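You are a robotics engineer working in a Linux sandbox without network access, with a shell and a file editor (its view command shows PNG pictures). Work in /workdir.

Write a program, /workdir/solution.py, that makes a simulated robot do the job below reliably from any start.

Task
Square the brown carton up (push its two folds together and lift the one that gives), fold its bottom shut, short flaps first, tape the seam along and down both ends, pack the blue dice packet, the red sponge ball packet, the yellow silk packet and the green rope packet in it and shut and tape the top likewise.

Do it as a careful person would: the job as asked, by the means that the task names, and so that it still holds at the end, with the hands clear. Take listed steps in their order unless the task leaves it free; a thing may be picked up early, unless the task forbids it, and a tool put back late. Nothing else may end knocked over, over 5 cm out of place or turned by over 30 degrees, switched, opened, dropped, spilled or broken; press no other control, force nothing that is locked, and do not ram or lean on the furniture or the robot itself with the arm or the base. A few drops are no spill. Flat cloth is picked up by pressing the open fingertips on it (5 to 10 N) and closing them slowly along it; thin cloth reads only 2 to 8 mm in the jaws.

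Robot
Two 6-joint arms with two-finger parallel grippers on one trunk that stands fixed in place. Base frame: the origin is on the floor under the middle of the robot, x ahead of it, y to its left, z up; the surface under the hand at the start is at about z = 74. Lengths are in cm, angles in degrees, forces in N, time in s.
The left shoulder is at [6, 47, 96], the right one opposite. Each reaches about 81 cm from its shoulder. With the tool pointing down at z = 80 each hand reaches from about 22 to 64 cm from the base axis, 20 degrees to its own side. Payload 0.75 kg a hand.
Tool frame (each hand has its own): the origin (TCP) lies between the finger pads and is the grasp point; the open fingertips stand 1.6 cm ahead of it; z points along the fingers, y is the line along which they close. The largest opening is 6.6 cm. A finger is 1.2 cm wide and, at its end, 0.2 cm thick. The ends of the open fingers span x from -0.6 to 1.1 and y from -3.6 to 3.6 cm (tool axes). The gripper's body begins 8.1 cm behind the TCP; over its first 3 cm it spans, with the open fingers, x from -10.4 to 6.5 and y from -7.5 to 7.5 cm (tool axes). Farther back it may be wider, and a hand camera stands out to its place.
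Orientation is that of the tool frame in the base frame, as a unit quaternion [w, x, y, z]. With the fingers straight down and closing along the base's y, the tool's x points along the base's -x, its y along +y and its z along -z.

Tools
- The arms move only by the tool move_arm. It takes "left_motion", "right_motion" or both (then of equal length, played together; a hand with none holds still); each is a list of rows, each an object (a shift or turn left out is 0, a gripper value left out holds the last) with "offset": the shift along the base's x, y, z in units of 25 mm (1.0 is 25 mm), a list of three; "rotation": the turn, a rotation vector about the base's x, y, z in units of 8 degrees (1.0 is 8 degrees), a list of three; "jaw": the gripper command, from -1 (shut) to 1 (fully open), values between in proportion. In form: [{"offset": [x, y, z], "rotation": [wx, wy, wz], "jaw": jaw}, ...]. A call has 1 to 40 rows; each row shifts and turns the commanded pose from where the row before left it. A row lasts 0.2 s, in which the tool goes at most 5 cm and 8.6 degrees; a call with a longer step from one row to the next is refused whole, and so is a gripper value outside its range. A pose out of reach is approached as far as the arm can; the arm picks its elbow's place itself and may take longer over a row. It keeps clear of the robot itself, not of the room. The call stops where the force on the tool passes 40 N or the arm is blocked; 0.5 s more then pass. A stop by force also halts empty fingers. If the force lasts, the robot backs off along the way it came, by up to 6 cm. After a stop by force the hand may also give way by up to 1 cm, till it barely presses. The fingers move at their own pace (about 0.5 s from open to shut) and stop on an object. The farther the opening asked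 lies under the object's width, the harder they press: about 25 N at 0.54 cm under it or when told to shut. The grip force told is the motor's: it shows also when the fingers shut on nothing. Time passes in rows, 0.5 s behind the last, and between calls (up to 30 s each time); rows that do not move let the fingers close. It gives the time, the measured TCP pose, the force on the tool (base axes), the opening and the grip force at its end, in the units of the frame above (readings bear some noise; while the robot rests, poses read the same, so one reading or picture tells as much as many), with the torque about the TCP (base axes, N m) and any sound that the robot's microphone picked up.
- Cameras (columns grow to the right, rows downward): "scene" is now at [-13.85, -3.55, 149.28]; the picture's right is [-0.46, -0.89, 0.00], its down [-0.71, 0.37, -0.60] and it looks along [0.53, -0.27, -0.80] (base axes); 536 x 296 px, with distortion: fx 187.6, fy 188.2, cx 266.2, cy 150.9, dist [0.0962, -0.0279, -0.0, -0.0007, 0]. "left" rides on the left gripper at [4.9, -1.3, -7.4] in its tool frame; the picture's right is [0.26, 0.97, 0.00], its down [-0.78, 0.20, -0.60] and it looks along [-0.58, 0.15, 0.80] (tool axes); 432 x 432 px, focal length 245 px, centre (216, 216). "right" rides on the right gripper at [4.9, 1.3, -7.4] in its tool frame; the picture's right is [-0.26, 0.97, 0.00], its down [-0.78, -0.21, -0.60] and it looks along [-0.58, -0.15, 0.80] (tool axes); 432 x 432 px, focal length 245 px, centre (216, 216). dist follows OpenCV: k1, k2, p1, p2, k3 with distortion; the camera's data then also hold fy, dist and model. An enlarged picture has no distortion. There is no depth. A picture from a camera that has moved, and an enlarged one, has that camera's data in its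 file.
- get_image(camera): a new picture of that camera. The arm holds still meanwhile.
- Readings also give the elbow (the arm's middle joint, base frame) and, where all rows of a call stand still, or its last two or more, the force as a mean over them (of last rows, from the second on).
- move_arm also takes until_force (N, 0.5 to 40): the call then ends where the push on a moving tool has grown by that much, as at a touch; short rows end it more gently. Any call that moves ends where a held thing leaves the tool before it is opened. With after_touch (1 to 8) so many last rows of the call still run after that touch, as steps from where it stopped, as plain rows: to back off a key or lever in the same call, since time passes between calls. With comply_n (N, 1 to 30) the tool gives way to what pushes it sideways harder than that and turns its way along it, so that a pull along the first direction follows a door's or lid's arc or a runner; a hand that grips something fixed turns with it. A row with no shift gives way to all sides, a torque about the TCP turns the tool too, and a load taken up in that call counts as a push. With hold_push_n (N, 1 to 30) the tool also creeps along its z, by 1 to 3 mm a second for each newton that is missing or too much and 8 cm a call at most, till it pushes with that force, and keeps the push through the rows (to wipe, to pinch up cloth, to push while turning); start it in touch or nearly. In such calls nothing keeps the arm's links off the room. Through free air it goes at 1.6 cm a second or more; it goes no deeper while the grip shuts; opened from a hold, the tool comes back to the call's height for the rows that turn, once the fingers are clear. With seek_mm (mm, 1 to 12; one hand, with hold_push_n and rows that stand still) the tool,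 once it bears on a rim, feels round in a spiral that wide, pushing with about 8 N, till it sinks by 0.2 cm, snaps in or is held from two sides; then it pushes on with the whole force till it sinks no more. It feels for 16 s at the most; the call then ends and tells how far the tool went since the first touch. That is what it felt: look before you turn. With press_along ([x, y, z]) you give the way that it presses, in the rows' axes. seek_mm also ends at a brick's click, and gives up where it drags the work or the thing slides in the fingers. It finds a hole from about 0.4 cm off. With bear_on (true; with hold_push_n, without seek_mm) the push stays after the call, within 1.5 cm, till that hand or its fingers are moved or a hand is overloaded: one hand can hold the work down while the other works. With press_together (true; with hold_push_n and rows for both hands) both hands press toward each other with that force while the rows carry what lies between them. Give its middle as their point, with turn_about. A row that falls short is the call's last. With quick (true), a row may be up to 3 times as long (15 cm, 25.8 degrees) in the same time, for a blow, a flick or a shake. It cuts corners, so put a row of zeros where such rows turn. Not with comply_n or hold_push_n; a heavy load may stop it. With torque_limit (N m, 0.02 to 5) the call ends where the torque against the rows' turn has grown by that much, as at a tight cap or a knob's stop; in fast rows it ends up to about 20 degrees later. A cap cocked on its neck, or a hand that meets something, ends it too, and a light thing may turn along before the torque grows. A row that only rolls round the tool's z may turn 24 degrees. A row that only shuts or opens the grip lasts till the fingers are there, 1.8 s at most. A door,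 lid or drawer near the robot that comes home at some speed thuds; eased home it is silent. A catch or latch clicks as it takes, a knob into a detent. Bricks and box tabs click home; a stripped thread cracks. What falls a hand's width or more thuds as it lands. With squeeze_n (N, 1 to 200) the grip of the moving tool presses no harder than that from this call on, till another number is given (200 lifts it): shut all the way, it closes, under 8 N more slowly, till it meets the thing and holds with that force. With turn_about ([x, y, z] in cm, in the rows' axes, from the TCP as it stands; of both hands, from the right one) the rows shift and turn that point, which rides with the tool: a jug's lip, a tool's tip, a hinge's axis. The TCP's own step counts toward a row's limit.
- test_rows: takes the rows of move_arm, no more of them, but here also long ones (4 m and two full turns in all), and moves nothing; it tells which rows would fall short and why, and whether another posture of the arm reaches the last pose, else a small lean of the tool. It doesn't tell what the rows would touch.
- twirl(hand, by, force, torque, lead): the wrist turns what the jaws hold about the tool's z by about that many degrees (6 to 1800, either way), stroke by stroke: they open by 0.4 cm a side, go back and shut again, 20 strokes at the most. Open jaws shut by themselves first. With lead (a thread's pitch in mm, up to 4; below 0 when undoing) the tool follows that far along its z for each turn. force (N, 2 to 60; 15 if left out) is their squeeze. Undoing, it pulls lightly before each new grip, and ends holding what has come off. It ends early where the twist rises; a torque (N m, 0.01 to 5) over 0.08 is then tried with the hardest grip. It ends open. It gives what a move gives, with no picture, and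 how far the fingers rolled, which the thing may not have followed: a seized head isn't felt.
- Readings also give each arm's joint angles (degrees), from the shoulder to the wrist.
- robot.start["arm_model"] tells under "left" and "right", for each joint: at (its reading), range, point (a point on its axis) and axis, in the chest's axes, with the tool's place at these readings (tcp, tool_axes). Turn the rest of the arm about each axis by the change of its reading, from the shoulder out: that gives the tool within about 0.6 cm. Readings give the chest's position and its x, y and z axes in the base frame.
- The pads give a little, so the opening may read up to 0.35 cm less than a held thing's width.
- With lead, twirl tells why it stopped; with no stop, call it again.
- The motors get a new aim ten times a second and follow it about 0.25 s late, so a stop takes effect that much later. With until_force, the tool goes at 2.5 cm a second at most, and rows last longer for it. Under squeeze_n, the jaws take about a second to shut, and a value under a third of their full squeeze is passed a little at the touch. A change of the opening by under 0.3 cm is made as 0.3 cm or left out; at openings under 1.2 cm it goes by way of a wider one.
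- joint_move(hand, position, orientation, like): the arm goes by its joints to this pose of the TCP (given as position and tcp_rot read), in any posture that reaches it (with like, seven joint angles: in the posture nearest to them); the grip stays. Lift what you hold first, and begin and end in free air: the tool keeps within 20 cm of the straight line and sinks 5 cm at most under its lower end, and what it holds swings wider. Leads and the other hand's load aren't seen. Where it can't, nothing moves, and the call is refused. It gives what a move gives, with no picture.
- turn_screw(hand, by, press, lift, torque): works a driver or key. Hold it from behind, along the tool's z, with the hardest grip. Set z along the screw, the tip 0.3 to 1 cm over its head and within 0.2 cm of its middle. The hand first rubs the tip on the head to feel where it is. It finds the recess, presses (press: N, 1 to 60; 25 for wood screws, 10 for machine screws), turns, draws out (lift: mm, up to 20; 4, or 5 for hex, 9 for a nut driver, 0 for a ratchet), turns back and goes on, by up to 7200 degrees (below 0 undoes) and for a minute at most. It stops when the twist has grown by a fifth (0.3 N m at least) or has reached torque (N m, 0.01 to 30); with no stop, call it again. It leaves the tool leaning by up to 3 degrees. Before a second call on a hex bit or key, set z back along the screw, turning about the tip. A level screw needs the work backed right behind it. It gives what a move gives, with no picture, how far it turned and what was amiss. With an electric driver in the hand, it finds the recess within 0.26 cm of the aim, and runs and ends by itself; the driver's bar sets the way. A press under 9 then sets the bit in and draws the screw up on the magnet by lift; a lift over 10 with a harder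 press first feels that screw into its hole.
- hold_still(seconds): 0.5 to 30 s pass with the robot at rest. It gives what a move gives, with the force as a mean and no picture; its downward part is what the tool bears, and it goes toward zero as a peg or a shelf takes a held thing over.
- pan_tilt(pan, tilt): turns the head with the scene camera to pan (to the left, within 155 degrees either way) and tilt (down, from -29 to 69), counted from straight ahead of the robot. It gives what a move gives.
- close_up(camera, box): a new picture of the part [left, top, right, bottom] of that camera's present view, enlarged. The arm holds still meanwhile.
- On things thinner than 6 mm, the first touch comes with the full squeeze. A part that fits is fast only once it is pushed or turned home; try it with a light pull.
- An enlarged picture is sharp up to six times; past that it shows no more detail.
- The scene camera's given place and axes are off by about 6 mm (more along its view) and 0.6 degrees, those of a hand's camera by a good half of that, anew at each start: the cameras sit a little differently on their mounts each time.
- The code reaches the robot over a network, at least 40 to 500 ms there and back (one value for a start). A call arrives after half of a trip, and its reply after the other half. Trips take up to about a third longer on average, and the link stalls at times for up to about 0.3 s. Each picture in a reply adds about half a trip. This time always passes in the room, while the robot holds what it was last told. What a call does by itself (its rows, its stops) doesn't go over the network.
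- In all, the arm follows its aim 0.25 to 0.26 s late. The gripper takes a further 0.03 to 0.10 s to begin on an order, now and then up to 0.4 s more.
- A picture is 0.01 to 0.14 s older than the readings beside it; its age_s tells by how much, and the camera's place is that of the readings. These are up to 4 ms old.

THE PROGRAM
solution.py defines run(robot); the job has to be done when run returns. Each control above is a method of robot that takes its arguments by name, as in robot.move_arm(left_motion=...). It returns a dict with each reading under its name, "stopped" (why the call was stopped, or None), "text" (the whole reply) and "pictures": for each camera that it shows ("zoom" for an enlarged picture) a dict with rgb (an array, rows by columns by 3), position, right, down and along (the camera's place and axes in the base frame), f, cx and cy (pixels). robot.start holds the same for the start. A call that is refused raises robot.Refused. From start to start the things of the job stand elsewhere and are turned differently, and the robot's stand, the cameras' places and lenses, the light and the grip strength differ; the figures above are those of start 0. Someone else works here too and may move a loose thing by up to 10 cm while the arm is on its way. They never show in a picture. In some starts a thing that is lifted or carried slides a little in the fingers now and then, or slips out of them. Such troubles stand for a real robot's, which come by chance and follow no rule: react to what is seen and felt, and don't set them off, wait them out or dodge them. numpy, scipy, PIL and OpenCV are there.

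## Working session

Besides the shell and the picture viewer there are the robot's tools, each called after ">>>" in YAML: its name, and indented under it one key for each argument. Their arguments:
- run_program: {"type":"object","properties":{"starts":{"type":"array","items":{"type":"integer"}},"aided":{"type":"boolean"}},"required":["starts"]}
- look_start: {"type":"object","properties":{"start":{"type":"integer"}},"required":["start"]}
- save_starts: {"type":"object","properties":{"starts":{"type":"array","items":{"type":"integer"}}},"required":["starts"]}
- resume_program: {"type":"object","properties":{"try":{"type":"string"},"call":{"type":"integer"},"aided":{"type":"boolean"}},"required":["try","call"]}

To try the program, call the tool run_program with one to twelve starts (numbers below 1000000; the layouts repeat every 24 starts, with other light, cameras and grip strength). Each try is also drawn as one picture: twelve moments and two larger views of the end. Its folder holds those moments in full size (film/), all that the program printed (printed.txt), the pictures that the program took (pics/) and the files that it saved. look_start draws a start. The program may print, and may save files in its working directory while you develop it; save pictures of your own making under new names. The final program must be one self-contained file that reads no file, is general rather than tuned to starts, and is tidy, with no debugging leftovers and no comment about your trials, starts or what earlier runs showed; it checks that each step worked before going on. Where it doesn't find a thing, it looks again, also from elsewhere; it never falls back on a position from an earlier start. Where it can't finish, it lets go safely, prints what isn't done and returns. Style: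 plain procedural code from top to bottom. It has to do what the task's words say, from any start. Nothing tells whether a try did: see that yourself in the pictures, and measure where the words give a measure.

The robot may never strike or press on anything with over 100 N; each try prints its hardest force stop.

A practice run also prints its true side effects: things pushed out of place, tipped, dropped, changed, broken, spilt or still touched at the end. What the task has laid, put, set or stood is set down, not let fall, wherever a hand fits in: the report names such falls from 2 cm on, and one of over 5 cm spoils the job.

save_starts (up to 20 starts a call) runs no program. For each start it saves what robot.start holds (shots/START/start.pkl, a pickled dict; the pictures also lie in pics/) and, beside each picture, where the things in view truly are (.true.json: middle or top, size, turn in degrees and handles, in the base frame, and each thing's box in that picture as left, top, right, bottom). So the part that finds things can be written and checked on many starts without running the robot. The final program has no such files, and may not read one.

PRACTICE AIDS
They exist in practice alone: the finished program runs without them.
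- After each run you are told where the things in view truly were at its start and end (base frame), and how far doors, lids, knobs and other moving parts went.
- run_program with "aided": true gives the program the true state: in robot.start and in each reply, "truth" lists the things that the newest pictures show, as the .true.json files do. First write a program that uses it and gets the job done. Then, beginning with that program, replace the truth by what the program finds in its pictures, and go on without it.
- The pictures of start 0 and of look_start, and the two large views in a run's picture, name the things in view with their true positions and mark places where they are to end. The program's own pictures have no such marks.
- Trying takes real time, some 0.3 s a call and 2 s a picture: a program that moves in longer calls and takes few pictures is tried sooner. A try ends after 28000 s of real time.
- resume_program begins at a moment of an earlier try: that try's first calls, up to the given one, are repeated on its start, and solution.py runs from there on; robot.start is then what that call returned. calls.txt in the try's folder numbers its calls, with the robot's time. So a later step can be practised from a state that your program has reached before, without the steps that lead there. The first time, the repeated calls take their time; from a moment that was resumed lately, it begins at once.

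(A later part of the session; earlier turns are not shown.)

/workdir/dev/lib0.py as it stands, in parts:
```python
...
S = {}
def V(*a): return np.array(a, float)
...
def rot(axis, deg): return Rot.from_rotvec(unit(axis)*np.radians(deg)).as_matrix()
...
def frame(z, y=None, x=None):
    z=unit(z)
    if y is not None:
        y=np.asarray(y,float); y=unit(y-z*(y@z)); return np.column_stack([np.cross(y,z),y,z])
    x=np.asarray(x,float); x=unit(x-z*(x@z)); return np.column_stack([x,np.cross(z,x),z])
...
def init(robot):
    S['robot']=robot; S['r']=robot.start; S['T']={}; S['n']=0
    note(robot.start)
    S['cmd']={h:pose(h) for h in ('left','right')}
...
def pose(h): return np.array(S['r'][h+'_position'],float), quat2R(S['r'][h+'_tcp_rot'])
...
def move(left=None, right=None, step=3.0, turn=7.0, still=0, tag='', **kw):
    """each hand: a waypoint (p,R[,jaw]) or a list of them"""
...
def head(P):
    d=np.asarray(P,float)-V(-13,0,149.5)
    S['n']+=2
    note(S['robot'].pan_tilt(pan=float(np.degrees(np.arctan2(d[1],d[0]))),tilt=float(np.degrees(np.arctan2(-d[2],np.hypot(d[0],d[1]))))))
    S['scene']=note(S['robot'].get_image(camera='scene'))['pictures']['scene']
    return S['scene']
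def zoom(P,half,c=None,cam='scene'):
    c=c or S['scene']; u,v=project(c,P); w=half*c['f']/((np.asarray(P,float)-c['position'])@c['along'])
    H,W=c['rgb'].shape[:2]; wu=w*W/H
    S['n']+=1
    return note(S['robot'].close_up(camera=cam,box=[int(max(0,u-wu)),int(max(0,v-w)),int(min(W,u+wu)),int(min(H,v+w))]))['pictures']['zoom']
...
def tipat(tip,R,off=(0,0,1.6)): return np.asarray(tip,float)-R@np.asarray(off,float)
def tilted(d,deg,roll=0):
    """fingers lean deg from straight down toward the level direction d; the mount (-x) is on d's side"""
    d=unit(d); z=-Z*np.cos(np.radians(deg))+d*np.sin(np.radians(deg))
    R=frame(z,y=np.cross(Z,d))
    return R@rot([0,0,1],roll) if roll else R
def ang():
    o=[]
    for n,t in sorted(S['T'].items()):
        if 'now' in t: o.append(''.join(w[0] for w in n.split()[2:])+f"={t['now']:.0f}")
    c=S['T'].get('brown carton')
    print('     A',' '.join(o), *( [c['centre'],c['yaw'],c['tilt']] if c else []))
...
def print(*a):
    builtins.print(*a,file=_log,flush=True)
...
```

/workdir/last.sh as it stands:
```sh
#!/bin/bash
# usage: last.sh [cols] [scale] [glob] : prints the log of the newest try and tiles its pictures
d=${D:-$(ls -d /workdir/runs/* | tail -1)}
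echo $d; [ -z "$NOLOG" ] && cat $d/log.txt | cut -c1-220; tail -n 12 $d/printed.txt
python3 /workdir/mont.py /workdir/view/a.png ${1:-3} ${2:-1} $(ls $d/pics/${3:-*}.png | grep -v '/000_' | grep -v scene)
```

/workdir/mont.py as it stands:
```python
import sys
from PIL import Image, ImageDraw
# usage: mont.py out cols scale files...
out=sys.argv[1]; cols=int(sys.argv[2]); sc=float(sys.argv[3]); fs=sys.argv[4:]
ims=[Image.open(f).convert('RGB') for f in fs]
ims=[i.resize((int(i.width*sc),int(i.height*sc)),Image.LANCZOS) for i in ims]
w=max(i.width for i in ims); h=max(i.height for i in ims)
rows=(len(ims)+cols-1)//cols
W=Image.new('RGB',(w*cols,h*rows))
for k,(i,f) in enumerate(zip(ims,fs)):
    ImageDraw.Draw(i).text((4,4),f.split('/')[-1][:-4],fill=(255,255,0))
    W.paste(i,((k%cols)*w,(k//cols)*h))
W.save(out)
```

```bash
cd /workdir; ./last.sh 4 .75
```

```text
/workdir/runs/013_start21
2.1257667186739613 15.257990997455536 2.0413590011822795
[3]  t=21.1 | r p[ 39.8 -15.5  90.9] e[0. 0. 0.] a0.0 F[5.5 2.9 3.5] g6.61 STOP stopped in row 3 (right hand): the force on the tool passed its limit at 42 N (the reading
[4]  t=23.5 | l p[38.9 20.  89.8] e[ 0.3 -0.1 -0.5] a0.2 F[ 9.4 -4.5 -4.9] g6.61

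     A bbf=0 btf=0 bw=103 fbf=0 ftf=0 lbf=1 ltf=0 lw=77 rbf=-0 rtf=-0 rw=77 [38.7, -0.3, 74.3] -90.0 1
[6]  t=25.1 | r p[ 39.8 -12.2  90.8] e[0.1 0.6 1.8] a2.1 F[-7.9 -5.7 17.3] g6.61
95
     A bbf=0 btf=0 bw=89 fbf=0 ftf=0 lbf=1 ltf=0 lw=91 rbf=-0 rtf=-0 rw=91 [38.7, -0.3, 74.2] -90.0 0
[8]  t=26.6 | r p[39.8 -9.4 90.5] e[-0.1  0.8  1.9] a2.7 F[-4.6 -3.3 14.9] g6.61
105
     A bbf=0 btf=0 bw=78 fbf=0 ftf=0 lbf=1 ltf=0 lw=102 rbf=-0 rtf=-0 rw=102 [38.7, -0.3, 74.2] -90.0 0
[10]  t=28.1 | r p[40.  -7.9 87.9] e[ 0.  -0.2  0.2] a0.2 F[-4.5 -5.6  2.4] g6.61
115
     A bbf=0 btf=0 bw=68 fbf=0 ftf=0 lbf=1 ltf=0 lw=112 rbf=-0 rtf=-0 rw=112 [38.8, -0.4, 74.2] -90.0 0
[12]  t=29.5 | r p[40.1 -6.1 86.5] e[ 0.1 -0.6  0.1] a0.3 F[-7.3 -9.   2.6] g6.61
125
     A bbf=0 btf=0 bw=57 fbf=0 ftf=0 lbf=1 ltf=0 lw=123 rbf=-0 rtf=-0 rw=123 [38.8, -0.5, 74.2] -90.0 0
[14]  t=31.0 | r p[40.1 -4.1 85. ] e[ 0.1 -0.6  0.3] a0.2 F[ -7.6 -11.6   5.3] g6.61
135
     A bbf=0 btf=0 bw=45 fbf=0 ftf=0 lbf=1 ltf=0 lw=135 rbf=-0 rtf=-0 rw=135 [38.8, -0.5, 74.3] -90.0 1
[16]  t=33.0 | r p[39.9 -6.5 86.5] e[-0.1  0.1 -1.1] a1.0 F[ 9.7  9.6 -5.2] g6.61
120
     A bbf=0 btf=0 bw=59 fbf=0 ftf=0 lbf=1 ltf=0 lw=121 rbf=-0 rtf=-0 rw=121 [38.7, -0.5, 74.2] -90.0 0
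[18]  t=34.9 | r p[ 39.9 -10.1  88.2] e[ 0.1  0.1 -0.9] a1.0 F[ 9.1  8.  -5.8] g6.61
105
     A bbf=0 btf=0 bw=78 fbf=0 ftf=0 lbf=1 ltf=0 lw=102 rbf=-0 rtf=-0 rw=102 [38.7, -0.4, 74.2] -90.0 0
[20]  t=36.3 | r p[ 39.7 -12.6  88.8] e[-0.1  0.2 -0.7] a0.9 F[ 9.8  7.9 -5.1] g6.61
95
     A bbf=0 btf=0 bw=89 fbf=0 ftf=0 lbf=1 ltf=0 lw=91 rbf=-0 rtf=-0 rw=91 [38.7, -0.4, 74.2] -90.0 0
[22]  t=38.6 | r p[ 39.5 -12.7  93.5] e[-0.3  0.1 -1.2] a1.4 F[ 0.4  0.7 -6.6] g6.61
free
     A bbf=0 btf=0 bw=101 fbf=0 ftf=0 lbf=1 ltf=0 lw=79 rbf=-0 rtf=-0 rw=79 [38.7, -0.4, 74.2] -90.0 0
```

View /workdir/view/a.png

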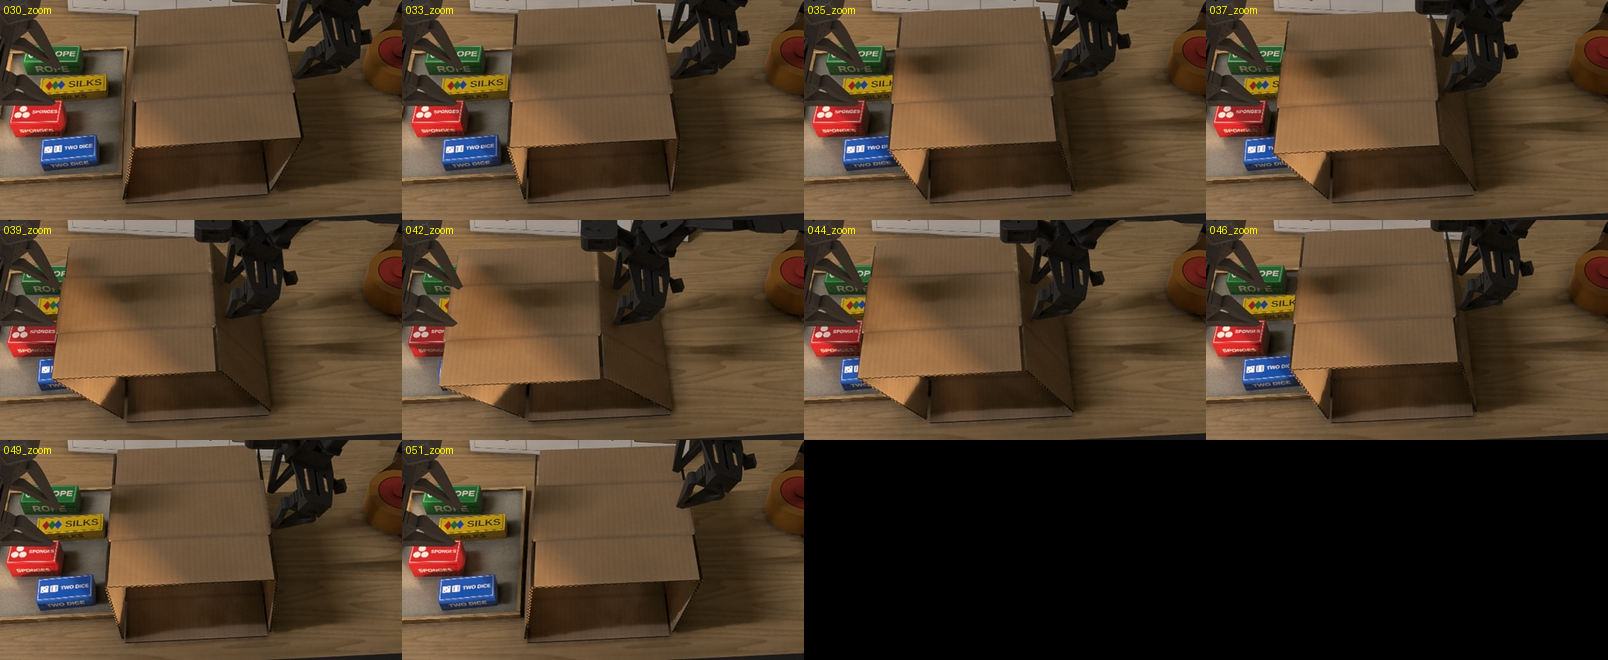

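```bash
cd /workdir; cat >> dev/lib0.py <<'EOF'
def sind(a): return np.sin(np.radians(a))
def cosd(a): return np.cos(np.radians(a))
EOF
cat > dev/e7.py <<'EOF'
def run(robot):
    init(robot)
    c=S['T']['brown carton']; C=V(*c['centre']); C[2]=74
    u=rot(Z,c['yaw'])[:,0]; w=np.cross(Z,u)
    FL=C-11*u; FR=C+26*u
    def look(t=''): zoom(C+Z*7+u*5,18); print(t); ang()
    RL=tilted(u,35)
    def RR(t): return frame(-Z*cosd(t)-u*sind(t),x=-w)
    lo=V(0,3.3*np.sign(RR(25)[:,1]@u),1.6)
    pl=tipat(FL-1.3*u,RL); pr=tipat(FR+1.3*u-w*1.0,RR(25),lo)
    move(left=(pl+Z*12,RL,1),right=(pr+Z*12,RR(25),1))
    move(left=(pl+Z*2.0,RL),right=(pr+Z*1.5,RR(25)))
    head(C+7*u); look()
    move(left=(pl-Z*1,RL),step=.4,until_force=8)
    move(right=(pr-Z*1,RR(25)),step=.4,until_force=8)
    zoom(FL,6); zoom(FR,6)
    pl=pose('left')[0]; pr=pose('right')[0]
    move(left=(pl+u*1.8+Z*.15,RL),right=(pr-u*3.0+Z*.15,RR(25)),step=.4); look()
    H=pose('left')[0]+RL[:,2]*1.6+u*22.7-w*1.0; H[2]=74
    for a,r,t in ((4,12.5,25),(10,12.5,25),(20,12.5,27),(35,12.5,30),(50,12,34),(65,11.3,38),(80,10.3,42),(90,9.5,45)):
        tip=H+r*(u*cosd(a)+Z*sind(a))
        move(right=(tipat(tip,RR(t),lo),RR(t)),step=.6,tag=str(a)); look()
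EOF
cat dev/lib0.py dev/e7.py > solution.py
```

```text
(no output)
```

>>> run_program:
  starts: [21]
  aided: true

```text
start 21: the program ran to its end; ended at 25 s after 27 calls; force stops 0; side effects: post carton left is still touched; post carton left bottom is still touched; post carton right is still touched; post carton back is still touched; picture: runs/014_start21/film.png
truly, at the start (base frame, cm): brown carton middle [37.4, -4.2, 74.2], turned -88.0 degrees; blue dice packet middle [34.2, 18.6, 76.0], turned -86.0 degrees; brown carton inside top [33.0, -4.3, 81.8], turned -88.0 degrees; red sponge ball packet middle [40.6, 24.2, 76.5], turned -91.0 degrees; yellow silk packet middle [47.3, 19.4, 75.8], turned -87.0 degrees; green rope packet middle [53.5, 23.5, 76.3], turned -92.0 degrees; brown carton left bottom flap middle [28.8, -1.0, 74.8], turned to 0.0 degrees (shut 90.0, open 0.0); brown carton front bottom flap middle [28.5, -4.5, 74.2], turned to 0.0 degrees (shut 90.0, open 0.0); stock tray middle [43.7, 21.3, 74.6], turned -89.0 degrees; brown carton left wall middle [37.3, -0.7, 74.8], turned to 2.0 degrees (shut 90.0, open 0.0); brown carton back bottom flap middle [29.1, -19.5, 75.1], turned to 0.0 degrees (shut 90.0, open 0.0); brown carton back wall middle [38.0, -19.2, 75.1], turned to 178.0 degrees (shut 90.0, open 0.0); brown carton left top flap middle [45.8, -0.4, 74.8], turned to 0.0 degrees (shut 90.0, open 0.0); brown carton front top flap middle [46.3, -3.9, 74.2], turned to 0.0 degrees (shut 90.0, open 0.0); brown carton back top flap middle [46.8, -18.8, 75.1], turned to 0.0 degrees (shut 90.0, open 0.0); red tape gun middle [44.3, -37.6, 76.9], turned 12.0 degrees
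truly, at the end (base frame, cm): brown carton middle [39.3, -2.3, 78.5], turned -88.0 degrees; blue dice packet middle [34.2, 18.6, 76.0], turned -86.0 degrees; brown carton inside top [34.7, 0.5, 85.5], turned -88.0 degrees; red sponge ball packet middle [40.6, 24.2, 76.5], turned -91.0 degrees; yellow silk packet middle [47.3, 19.4, 75.8], turned -87.0 degrees; green rope packet middle [53.5, 23.5, 76.3], turned -92.0 degrees; brown carton back wall middle [39.8, -15.7, 85.3], turned to 178.0 degrees (shut 90.0, open 0.0); brown carton left wall middle [39.2, 1.2, 77.7], turned to 2.1 degrees (shut 90.0, open 0.0); brown carton right bottom flap middle [31.5, -19.5, 86.1], turned to -0.0 degrees (shut 90.0, open 0.0); brown carton back bottom flap middle [30.9, -16.1, 85.3], turned to 0.0 degrees (shut 90.0, open 0.0); brown carton back top flap middle [48.7, -15.4, 85.3], turned to 0.0 degrees (shut 90.0, open 0.0); brown carton left bottom flap middle [30.7, 0.8, 77.7], turned to 0.2 degrees (shut 90.0, open 0.0); brown carton left top flap middle [47.6, 1.5, 77.7], turned to 0.0 degrees (shut 90.0, open 0.0); brown carton front bottom flap middle [30.4, -2.7, 78.5], turned to -0.1 degrees (shut 90.0, open 0.0); stock tray middle [43.7, 21.3, 74.6], turned -89.0 degrees; brown carton front top flap middle [48.2, -2.0, 78.5], turned to 0.0 degrees (shut 90.0, open 0.0)
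truly, parts that move: brown carton left bottom flap turns from 90 (shut) to 0 (open) degrees: 0 at the start, 0 to 0.3 on the way, 0.2 at the end; brown carton front bottom flap turns from 90 (shut) to 0 (open) degrees: 0 at the start, -0.1 to 0 on the way, -0.1 at the end; brown carton left wall turns from 90 (shut) to 0 (open) degrees: 2 at the start, 2 to 2.1 on the way, 2.1 at the end; brown carton back bottom flap turns from 90 (shut) to 0 (open) degrees: 0 at the start, 0 to 0 on the way, 0 at the end; brown carton back wall turns from 90 (shut) to 0 (open) degrees: 178 at the start, 178 to 178 on the way, 178 at the end; brown carton left top flap turns from 90 (shut) to 0 (open) degrees: 0 at the start, 0 to 0 on the way, 0 at the end; brown carton front top flap turns from 90 (shut) to 0 (open) degrees: 0 at the start, 0 to 0 on the way, 0 at the end; brown carton back top flap turns from 90 (shut) to 0 (open) degrees: 0 at the start, 0 to 0 on the way, 0 at the end
```

```bash
cd /workdir; ./last.sh 4 .75
```

```text
/workdir/runs/014_start21
[1]  t=3.5 | l p[36.5  9.2 87.4] e[-0.4  0.2  0.1] a1.5 F[-5.6  4.9  3.2] g6.61 | r p[ 37.1 -29.3  89.4] e[-0.1 -0.1  0.5] a0.8 F[1.2 0.9 3.9] g6.61
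[2]  t=4.9 | l p[36.7  9.1 77.6] e[-0.3  0.1  0.3] a1.2 F[-1.3  2.1  2.3] g6.61 | r p[ 36.9 -29.3  78.9] e[-0.4 -0.1  0.5] a1.2 F[2.3 0.2 4. ] g6.61

     A bbf=0 btf=0 bw=178 fbf=0 ftf=0 lbf=0 ltf=0 lw=2 [37.4, -4.2, 74.2] -88.0 0
[6]  t=7.9 | l p[36.5  9.3 76.2] e[0. 0. 0.] a0.0 F[-2.4  3.   1.2] g6.58 STOP stopped in row 6 (left hand): the force on the tool changed by as much as was asked; the c
[7]  t=10.0 | r p[ 36.8 -29.3  77. ] e[0. 0. 0.] a0.0 F[-0.4  0.7  0.1] g6.55 STOP stopped in row 7 (right hand): the force on the tool changed by as much as was asked; the 
[10]  t=12.4 | l p[37.   8.1 76.5] e[0.4 0.6 0.1] a0.9 F[-7.7 10.1  8. ] g6.58 | r p[ 36.9 -27.5  77.1] e[ 0.2 -1.2 -0. ] a1.0 F[-7.9 -8.6  2.9] g6.61

     A bbf=0 btf=0 bw=178 fbf=0 ftf=0 lbf=0 ltf=0 lw=2 [37.9, -4.1, 74.2] -88.0 0
[12] 4 t=13.4 | r p[ 37.5 -27.2  77.5] e[ 0.3 -1.5 -0.2] a1.5 F[-6.4 -9.3 -0.5] g6.61

     A bbf=0 btf=0 bw=178 fbf=0 ftf=0 lbf=0 ltf=0 lw=2 [38.3, -3.9, 74.3] -88.0 1
[14] 10 t=14.7 | r p[ 37.3 -27.1  78. ] e[ 0.2 -1.6 -1. ] a2.0 F[ -1.6  -7.8 -10.1] g6.61

     A bbf=0 btf=0 bw=178 fbf=0 ftf=0 lbf=0 ltf=0 lw=2 [38.3, -3.8, 74.5] -88.0 2
[16] 20 t=16.1 | r p[ 37.5 -26.8  80.4] e[ 0.4 -1.7 -0.8] a1.9 F[ 2.6 -8.2 -7.9] g6.61

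     A bbf=0 btf=0 bw=178 fbf=0 ftf=0 lbf=0 ltf=0 lw=2 [38.7, -3.5, 75.2] -88.0 5
[18] 35 t=18.0 | r p[ 37.1 -24.8  83.3] e[ 0.1 -1.1 -0.9] a1.4 F[ 0.7 -2.7 -7.4] g6.61

     A bbf=0 btf=0 bw=178 fbf=-0 ftf=0 lbf=0 ltf=0 lw=2 rbf=-0 [38.4, -3.4, 76.7] -89.0 13
[20] 50 t=19.8 | r p[ 37.  -22.2  85.5] e[-0.  -0.8 -0.9] a1.3 F[ 0.5 -1.2 -7.7] g6.61

     A bbf=0 btf=0 bw=178 fbf=-0 ftf=0 lbf=0 ltf=0 lw=2 rbf=-0 [38.0, -3.5, 77.9] -89.0 20
[22] 65 t=21.5 | r p[ 36.8 -19.2  87. ] e[-0.1 -0.5 -0.6] a1.0 F[ 0.1 -2.1 -2.6] g6.61

     A bbf=0 btf=0 bw=178 fbf=-0 ftf=0 lbf=0 ltf=0 lw=2 rbf=-0 [37.8, -3.3, 78.8] -90.0 25
[24] 80 t=23.1 | r p[ 38.3 -18.3  87.5] e[ 1.5 -2.4 -0.1] a2.5 F[ -7.7 -19.9  10.3] g6.61

     A bbf=0 btf=0 bw=178 fbf=-0 ftf=0 lbf=0 ltf=0 lw=2 rbf=-0 [38.6, -2.7, 78.8] -88.0 25
[26] 90 t=24.4 | r p[ 39.6 -18.1  86.8] e[ 2.9 -3.8 -0.2] a4.3 F[ -7.7 -29.3  13.7] g6.61

     A bbf=0 btf=0 bw=178 fbf=-0 ftf=0 lbf=0 ltf=0 lw=2 rbf=-0 [39.3, -2.3, 78.5] -88.0 23
```

View /workdir/view/a.png

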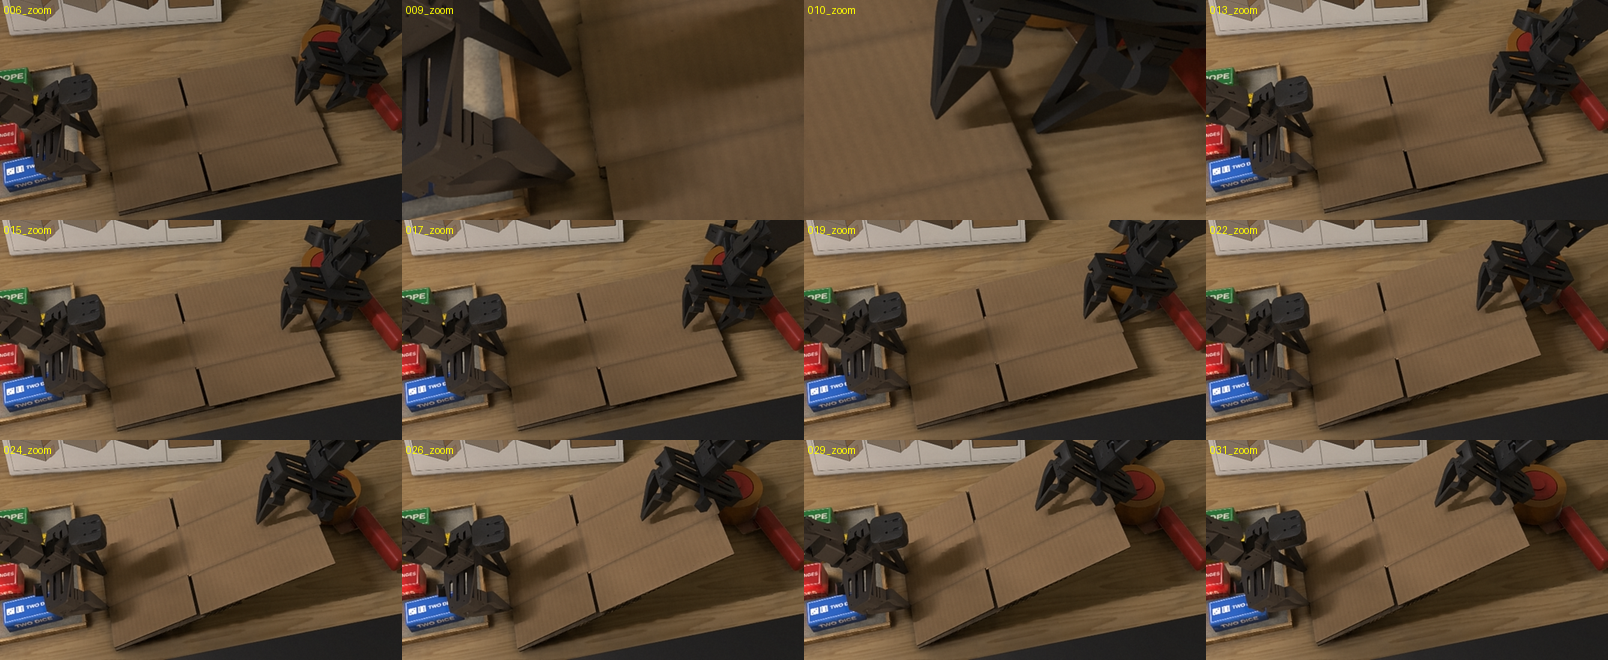

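```bash
cd /workdir; ls; ls dev runs; cat dev/lib0.py; cat dev/e3.py; cat last.sh
```

```text
dev
last.sh
log.txt
mont.py
pics
runs
shots
solution.py
start0
view
dev:
e1.py
e2.py
e3.py
e4.py
e5.py
e6.py
e7.py
kin.py
lib0.py
log.txt
viz.py

runs:
003_start1
004_start21
005_start21
006_start21
007_start21
008_start21
009_start21
010_start21
011_start21
012_start21
013_start21
014_start21
import numpy as np, json, pickle
from scipy.spatial.transform import Rotation as Rot
np.set_printoptions(precision=1, suppress=True, linewidth=200)
S = {}
def V(*a): return np.array(a, float)
def unit(v): v=np.asarray(v,float); return v/np.linalg.norm(v)
def rot(axis, deg): return Rot.from_rotvec(unit(axis)*np.radians(deg)).as_matrix()
def quat2R(q): return Rot.from_quat([q[1],q[2],q[3],q[0]]).as_matrix()
def R2quat(R): q=Rot.from_matrix(R).as_quat(); return [float(q[3]),float(q[0]),float(q[1]),float(q[2])]
def rotvec(R): return np.degrees(Rot.from_matrix(R).as_rotvec())
def frame(z, y=None, x=None):
    z=unit(z)
    if y is not None:
        y=np.asarray(y,float); y=unit(y-z*(y@z)); return np.column_stack([np.cross(y,z),y,z])
    x=np.asarray(x,float); x=unit(x-z*(x@z)); return np.column_stack([x,np.cross(z,x),z])
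DOWN=frame([0,0,-1],y=[0,1,0])
def init(robot):
    S['robot']=robot; S['r']=robot.start; S['T']={}; S['n']=0
    note(robot.start)
    S['cmd']={h:pose(h) for h in ('left','right')}
def note(r):
    if 'left_position' in r: S['r']=r
    for t in r.get('truth') or []: S['T'][t['name']]=t
    return r
def pose(h): return np.array(S['r'][h+'_position'],float), quat2R(S['r'][h+'_tcp_rot'])
def force(h): return np.array(S['r'][h+'_wrist_force'],float)
def show(tag='',hands=('left','right')):
    r=S['r']; s=f"[{S['n']}] {tag} t={r['time_s']}"
    for h in hands:
        p,R=pose(h); cp,cR=S['cmd'][h]
        s+=f" | {h[0]} p{p} e{p-cp} a{np.linalg.norm(rotvec(R@cR.T)):.1f} F{force(h)} g{r[h+'_finger_gap']}"
    if r.get('stopped'): s+=' STOP '+str(r['stopped'])[:90]
    print(s)
def rows_for(start, wps, counts):
    rows=[]; p0,R0=start
    for (p1,R1,jaw),n in zip(wps,counts):
        d=(p1-p0)/n/2.5; w=rotvec(R1@R0.T)/n/8
        for i in range(n):
            row={'offset':[float(v) for v in d],'rotation':[float(v) for v in w]}
            if jaw is not None: row['jaw']=float(jaw)
            rows.append(row)
        p0,R0=p1,R1
    return rows
def move(left=None, right=None, step=3.0, turn=7.0, still=0, tag='', **kw):
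    """each hand: a waypoint (p,R[,jaw]) or a list of them"""
    plan={}
    for h,w in (('left',left),('right',right)):
        if w is None: continue
        if isinstance(w,tuple): w=[w]
        p0,R0=S['cmd'][h]; out=[]
        for x in w:
            p=p0 if x[0] is None else np.array(x[0],float); R=R0 if len(x)<2 or x[1] is None else x[1]
            out.append((p,R,x[2] if len(x)>2 else None)); p0,R0=p,R
        plan[h]=out
    m=max(len(w) for w in plan.values())
    counts=[1]*m
    for h,w in plan.items():
        while len(w)<m: w.append(w[-1])
        p0,R0=S['cmd'][h]
        for i,(p,R,j) in enumerate(w):
            counts[i]=max(counts[i],int(np.ceil(np.linalg.norm(p-p0)/step-1e-6)),int(np.ceil(np.linalg.norm(rotvec(R@R0.T))/turn-1e-6))); p0,R0=p,R
    rows={h:rows_for(S['cmd'][h],w,counts)+[{'offset':[0,0,0]}]*still for h,w in plan.items()}
    N=sum(counts)+still
    for a in range(0,N,40):
        r=note(S['robot'].move_arm(**{h+'_motion':x[a:a+40] for h,x in rows.items()},**kw)); S['n']+=1
        if r['stopped']: break
    for h,w in plan.items():
        S['cmd'][h]=pose(h) if r['stopped'] or h+' hand out of reach' in r['text'] else (w[-1][0],w[-1][1])
    show(tag,list(plan))
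    extra=[l for l in r['text'].split('\n') if not l.startswith(('time_s','left_','right_','chest','head','left joints','right joints','stops so far','stopped in'))]
    if extra: print('     >>',' / '.join(extra))
    return r
def jaw(h, v, rows=3, **kw):
    return move(**{h:(None,None,v)}, still=rows, tag=f'jaw {h} {v}', **kw)
def pic(cam):
    S['n']+=1
    return note(S['robot'].get_image(camera=cam))['pictures'][cam]
def project(c,P):
    d=np.asarray(P,float)-c['position']; z=d@c['along']
    x=(d@c['right'])/z; y=(d@c['down'])/z
    if 'dist' in c:
        k1,k2,p1,p2,k3=c['dist']; r2=x*x+y*y; g=1+k1*r2+k2*r2*r2+k3*r2**3
        x,y=x*g+2*p1*x*y+p2*(r2+2*x*x), y*g+p1*(r2+2*y*y)+2*p2*x*y
    return np.stack([c['cx']+c['f']*x, c['cy']+c.get('fy',c['f'])*y],-1)
def head(P):
    d=np.asarray(P,float)-V(-13,0,149.5)
    S['n']+=2
    note(S['robot'].pan_tilt(pan=float(np.degrees(np.arctan2(d[1],d[0]))),tilt=float(np.degrees(np.arctan2(-d[2],np.hypot(d[0],d[1]))))))
    S['scene']=note(S['robot'].get_image(camera='scene'))['pictures']['scene']
    return S['scene']
def zoom(P,half,c=None,cam='scene'):
    c=c or S['scene']; u,v=project(c,P); w=half*c['f']/((np.asarray(P,float)-c['position'])@c['along'])
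    H,W=c['rgb'].shape[:2]; wu=w*W/H
    S['n']+=1
    return note(S['robot'].close_up(camera=cam,box=[int(max(0,u-wu)),int(max(0,v-w)),int(min(W,u+wu)),int(min(H,v+w))]))['pictures']['zoom']
CAM={'left':(V(4.9,-1.3,-7.4),np.column_stack([unit([.26,.97,0]),unit([-.78,.20,-.60]),unit([-.58,.15,.80])])),
     'right':(V(4.9,1.3,-7.4),np.column_stack([unit([-.26,.97,0]),unit([-.78,-.21,-.60]),unit([-.58,-.15,.80])]))}
def tr(*names):
    for n,t in S['T'].items():
        if any(k in n for k in names):
            print('     T',n.replace('brown carton','bc'),t.get('centre',t.get('top')),*[f'{k}={t[k]}' for k in ('yaw','tilt','now') if k in t])
Z=V(0,0,1)
def tipat(tip,R,off=(0,0,1.6)): return np.asarray(tip,float)-R@np.asarray(off,float)
def tilted(d,deg,roll=0):
    """fingers lean deg from straight down toward the level direction d; the mount (-x) is on d's side"""
    d=unit(d); z=-Z*np.cos(np.radians(deg))+d*np.sin(np.radians(deg))
    R=frame(z,y=np.cross(Z,d))
    return R@rot([0,0,1],roll) if roll else R
def ang():
    o=[]
    for n,t in sorted(S['T'].items()):
        if 'now' in t: o.append(''.join(w[0] for w in n.split()[2:])+f"={t['now']:.0f}")
    c=S['T'].get('brown carton')
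    print('     A',' '.join(o), *( [c['centre'],c['yaw'],c['tilt']] if c else []))
import builtins
_log=open('log.txt','w')
def print(*a):
    builtins.print(*a,file=_log,flush=True)
SH={'left':V(6,47,96),'right':V(6,-47,96)}
def ik(h,p,R,flip=False):
    """joint angles (right-arm signs) and wrist distance"""
    w=np.asarray(p,float)-R[:,2]*19.97-SH[h]
    q0=np.degrees(np.arctan2(w[1],w[0])); r=np.hypot(w[0],w[1]); d=np.hypot(r,w[2])
    a,b=np.hypot(5.96,30),30.0; off=np.degrees(np.arctan2(5.96,30))
    dd=min(d,a+b-1e-6)
    e=np.degrees(np.arccos((dd*dd-a*a-b*b)/(2*a*b)))
    q1=np.degrees(np.arctan2(r,w[2]))-np.degrees(np.arccos((a*a+dd*dd-b*b)/(2*a*dd)))-off
    q3=e+off
    M=(rot(Z,q0)@rot([0,1,0],q1+q3)).T@R
    q5=np.degrees(np.arccos(np.clip(M[2,2],-1,1))); q4=np.degrees(np.arctan2(M[1,2],M[0,2])); q6=np.degrees(np.arctan2(M[2,1],-M[2,0]))
    if flip: q5=-q5; q4=(q4+360)%360-180; q6=(q6+360)%360-180
    return V(q0,q1,q3,q4,q5,q6),d
def joints(h):
    q=np.array(S['r'][h+'_joint angles'])[[0,1,3,4,5,6]]
    return q*(V(-1,1,1,-1,1,-1) if h=='left' else 1)
def sind(a): return np.sin(np.radians(a))
def cosd(a): return np.cos(np.radians(a))
def run(robot):
    init(robot)
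    c=S['T']['brown carton']; C=V(*c['centre']); C[2]=74
    u=rot(Z,c['yaw'])[:,0]
    FL=C-11*u; FR=C+26*u; H=C+11*u
    RL=tilted(u,40); RR=tilted(-u,25)
    pl=tipat(FL-1.5*u,RL); pr=tipat(FR+1.8*u,RR)
    move(left=(pl+Z*12,RL),right=(pr+Z*12,RR))
    move(left=(pl+Z*2.5,RL),right=(pr+Z*2.5,RR))
    head(C+7*u); zoom(C+7*u,16)
    move(left=(pl+Z*-0.2,RL),right=(pr+Z*-0.2,RR),step=1)
    zoom(FL,6); zoom(FR,6)
    move(left=(pl+u*1.0-Z*.2,RL),right=(pr-u*3.0-Z*.2,RR),step=.5)
    zoom(C+7*u,16); ang()
    for a in (8,16,30,50,70,90,100):
        t=H+14*(u*np.cos(np.radians(a))+Z*np.sin(np.radians(a)))+0.0*u
        move(right=(tipat(t-Z*.5,RR),RR),step=1,tag=str(a))
        zoom(C+7*u+Z*5,18); ang()
    move(right=(tipat(t+6*u,RR),RR),step=1,tag='release')
    zoom(C+7*u+Z*5,18); ang()
    robot.hold_still(seconds=10)
    zoom(C+7*u+Z*5,18); ang()
#!/bin/bash
# usage: last.sh [cols] [scale] [glob] : prints the log of the newest try and tiles its pictures
d=${D:-$(ls -d /workdir/runs/* | tail -1)}
echo $d; [ -z "$NOLOG" ] && cat $d/log.txt | cut -c1-220; tail -n 12 $d/printed.txt
python3 /workdir/mont.py /workdir/view/a.png ${1:-3} ${2:-1} $(ls $d/pics/${3:-*}.png | grep -v '/000_' | grep -v scene)
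```

View /workdir/start0/pics/000_scene.png

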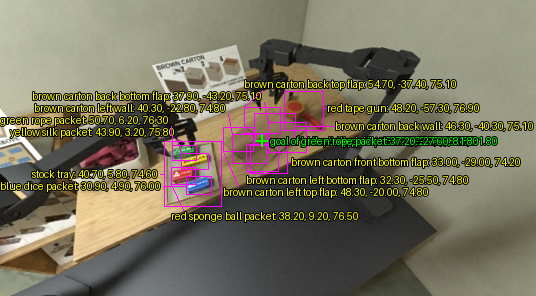

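```bash
cd /workdir; cat runs/006_start21/log.txt | cut -c1-200; cat runs/006_start21/calls.txt | cut -c1-120 | head -50; cat shots/21/pics/*scene*.true.json 2>/dev/null | head -100; ls shots/21 shots/21/pics
```

```text
1 3.4 s move_arm
2 4.7 s move_arm
3 5.9 s pan_tilt
4 5.9 s get_image
5 6.0 s close_up
6 7.6 s move_arm
7 7.6 s close_up
8 7.7 s close_up
9 9.8 s move_arm
10 9.8 s close_up
11 11.0 s move_arm
12 11.1 s close_up
13 12.1 s move_arm
14 12.2 s close_up
15 13.6 s move_arm
16 13.6 s close_up
17 15.2 s move_arm
18 15.2 s close_up
19 16.8 s move_arm
20 16.9 s close_up
21 18.5 s move_arm
22 18.6 s close_up
23 20.1 s move_arm
24 20.1 s close_up
25 21.7 s move_arm
26 21.8 s close_up
27 32.4 s hold_still
28 32.4 s close_up
{"time_s": 0.0, "things": [{"name": "brown carton", "centre": [37.4, -4.2, 74.2], "size": [22.0, 10.1, 0.4], "yaw": -88.0, "tilt": 0, "foot_top_z": [74.0, 74.3]}, {"name": "blue dice packet", "centre": [34.2, 18.6, 76.0], "size": [8.5, 4.2, 2.8], "yaw": -86.0, "tilt": 0, "foot_top_z": [74.6, 77.4], "box": [168, 135, 196, 153]}, {"name": "brown carton inside", "top": [33.0, -4.3, 81.8], "size": [20.8, 13.8], "yaw": -88.0}, {"name": "red sponge ball packet", "centre": [40.6, 24.2, 76.5], "size": [7.8, 4.6, 3.8], "yaw": -91.0, "tilt": 0, "foot_top_z": [74.6, 78.4], "box": [151, 122, 178, 140]}, {"name": "yellow silk packet", "centre": [47.3, 19.4, 75.8], "size": [11.0, 3.6, 2.4], "yaw": -87.0, "tilt": 0, "foot_top_z": [74.6, 77.0], "box": [163, 107, 195, 123]}, {"name": "green rope packet", "centre": [53.5, 23.5, 76.3], "size": [9.5, 4.0, 3.4], "yaw": -92.0, "tilt": 0, "foot_top_z": [74.6, 78.0], "box": [152, 96, 181, 112]}, {"name": "brown carton left bottom flap", "centre": [28.8, -1.0, 74.8], "handles": [[25.9, -3.5, 74.9]], "moves": "turns", "axis":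 [0.04, -1.0, 0.03], "pivot": [32.6, -0.8, 74.8], "now": 0.0, "shut_open": [90.0, 0.0], "box": [219, 137, 261, 164]}, {"name": "brown carton front bottom flap", "centre": [28.5, -4.5, 74.2], "handles": [[25.4, -1.0, 74.2]], "moves": "turns", "axis": [-0.04, 1.0, 0.0], "pivot": [32.4, -4.4, 74.2], "now": 0.0, "shut_open": [90.0, 0.0], "box": [222, 138, 280, 165]}, {"name": "stock tray", "centre": [43.7, 21.3, 74.6], "size": [21.0, 27.0, 1.3], "yaw": -89.0, "tilt": 0, "foot_top_z": [74.0, 75.3], "box": [143, 94, 207, 164]}, {"name": "brown carton left wall", "centre": [37.3, -0.7, 74.8], "moves": "turns", "axis": [-1.0, -0.04, 0.0], "pivot": [37.6, -8.2, 74.9], "now": 2.0, "shut_open": [90.0, 0.0], "box": [214, 117, 257, 145]}, {"name": "brown carton back bottom flap", "centre": [29.1, -19.5, 75.1], "handles": [[26.2, -23.2, 75.1]], "moves": "turns", "axis": [0.04, -1.0, 0.0], "pivot": [32.9, -19.3, 75.1], "now": 0.0, "shut_open": [90.0, 0.0], "box": [259, 126, 321, 155]}, {"name": "brown carton back wall", "centre": [38.0, -19.2, 75.1], "moves": "turns", "axis": [-1.0, -0.04, 0.0], "pivot": [38.3, -30.2, 74.9], "now": 178.0, "shut_open": [90.0, 0.0], "box": [252, 105, 315, 137]}, {"name": "brown carton left top flap", "centre": [45.8, -0.4, 74.8], "handles": [[48.7, -0.3, 74.8]], "moves": "turns", "axis": [-0.04, 1.0, -0.03], "pivot": [42.0, -0.5, 74.8], "now": 0.0, "shut_open": [90.0, 0.0], "box": [213, 102, 252, 125]}, {"name": "brown carton front top flap", "centre": [46.3, -3.9, 74.2], "handles": [[49.3, -3.8, 74.2]], "moves": "turns", "axis": [0.04, -1.0, 0.0], "pivot": [42.5, -4.0, 74.2], "now": 0.0, "shut_open": [90.0, 0.0], "box": [248, 102, 253, 116]}, {"name": "brown carton back top flap", "centre": [46.8, -18.8, 75.1], "handles": [[49.8, -18.7, 75.1]], "moves":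 "turns", "axis": [-0.04, 1.0, 0.0], "pivot": [43.0, -19.0, 75.1], "now": 0.0, "shut_open": [90.0, 0.0], "box": [249, 92, 306, 116]}, {"name": "red tape gun", "centre": [44.3, -37.6, 76.9], "size": [30.7, 12.5, 5.8], "yaw": 12.0, "tilt": 0, "foot_top_z": [74.0, 79.8], "handles": [[35.5, -41.2, 76.9]], "box": [304, 63, 354, 129]}]}shots/21:
pics
start.pkl

shots/21/pics:
000_left.json
000_left.png
000_left.true.json
000_right.json
000_right.png
000_right.true.json
000_scene.json
000_scene.png
000_scene.true.jsoncat: runs/006_start21/log.txt: No such file or directory
```

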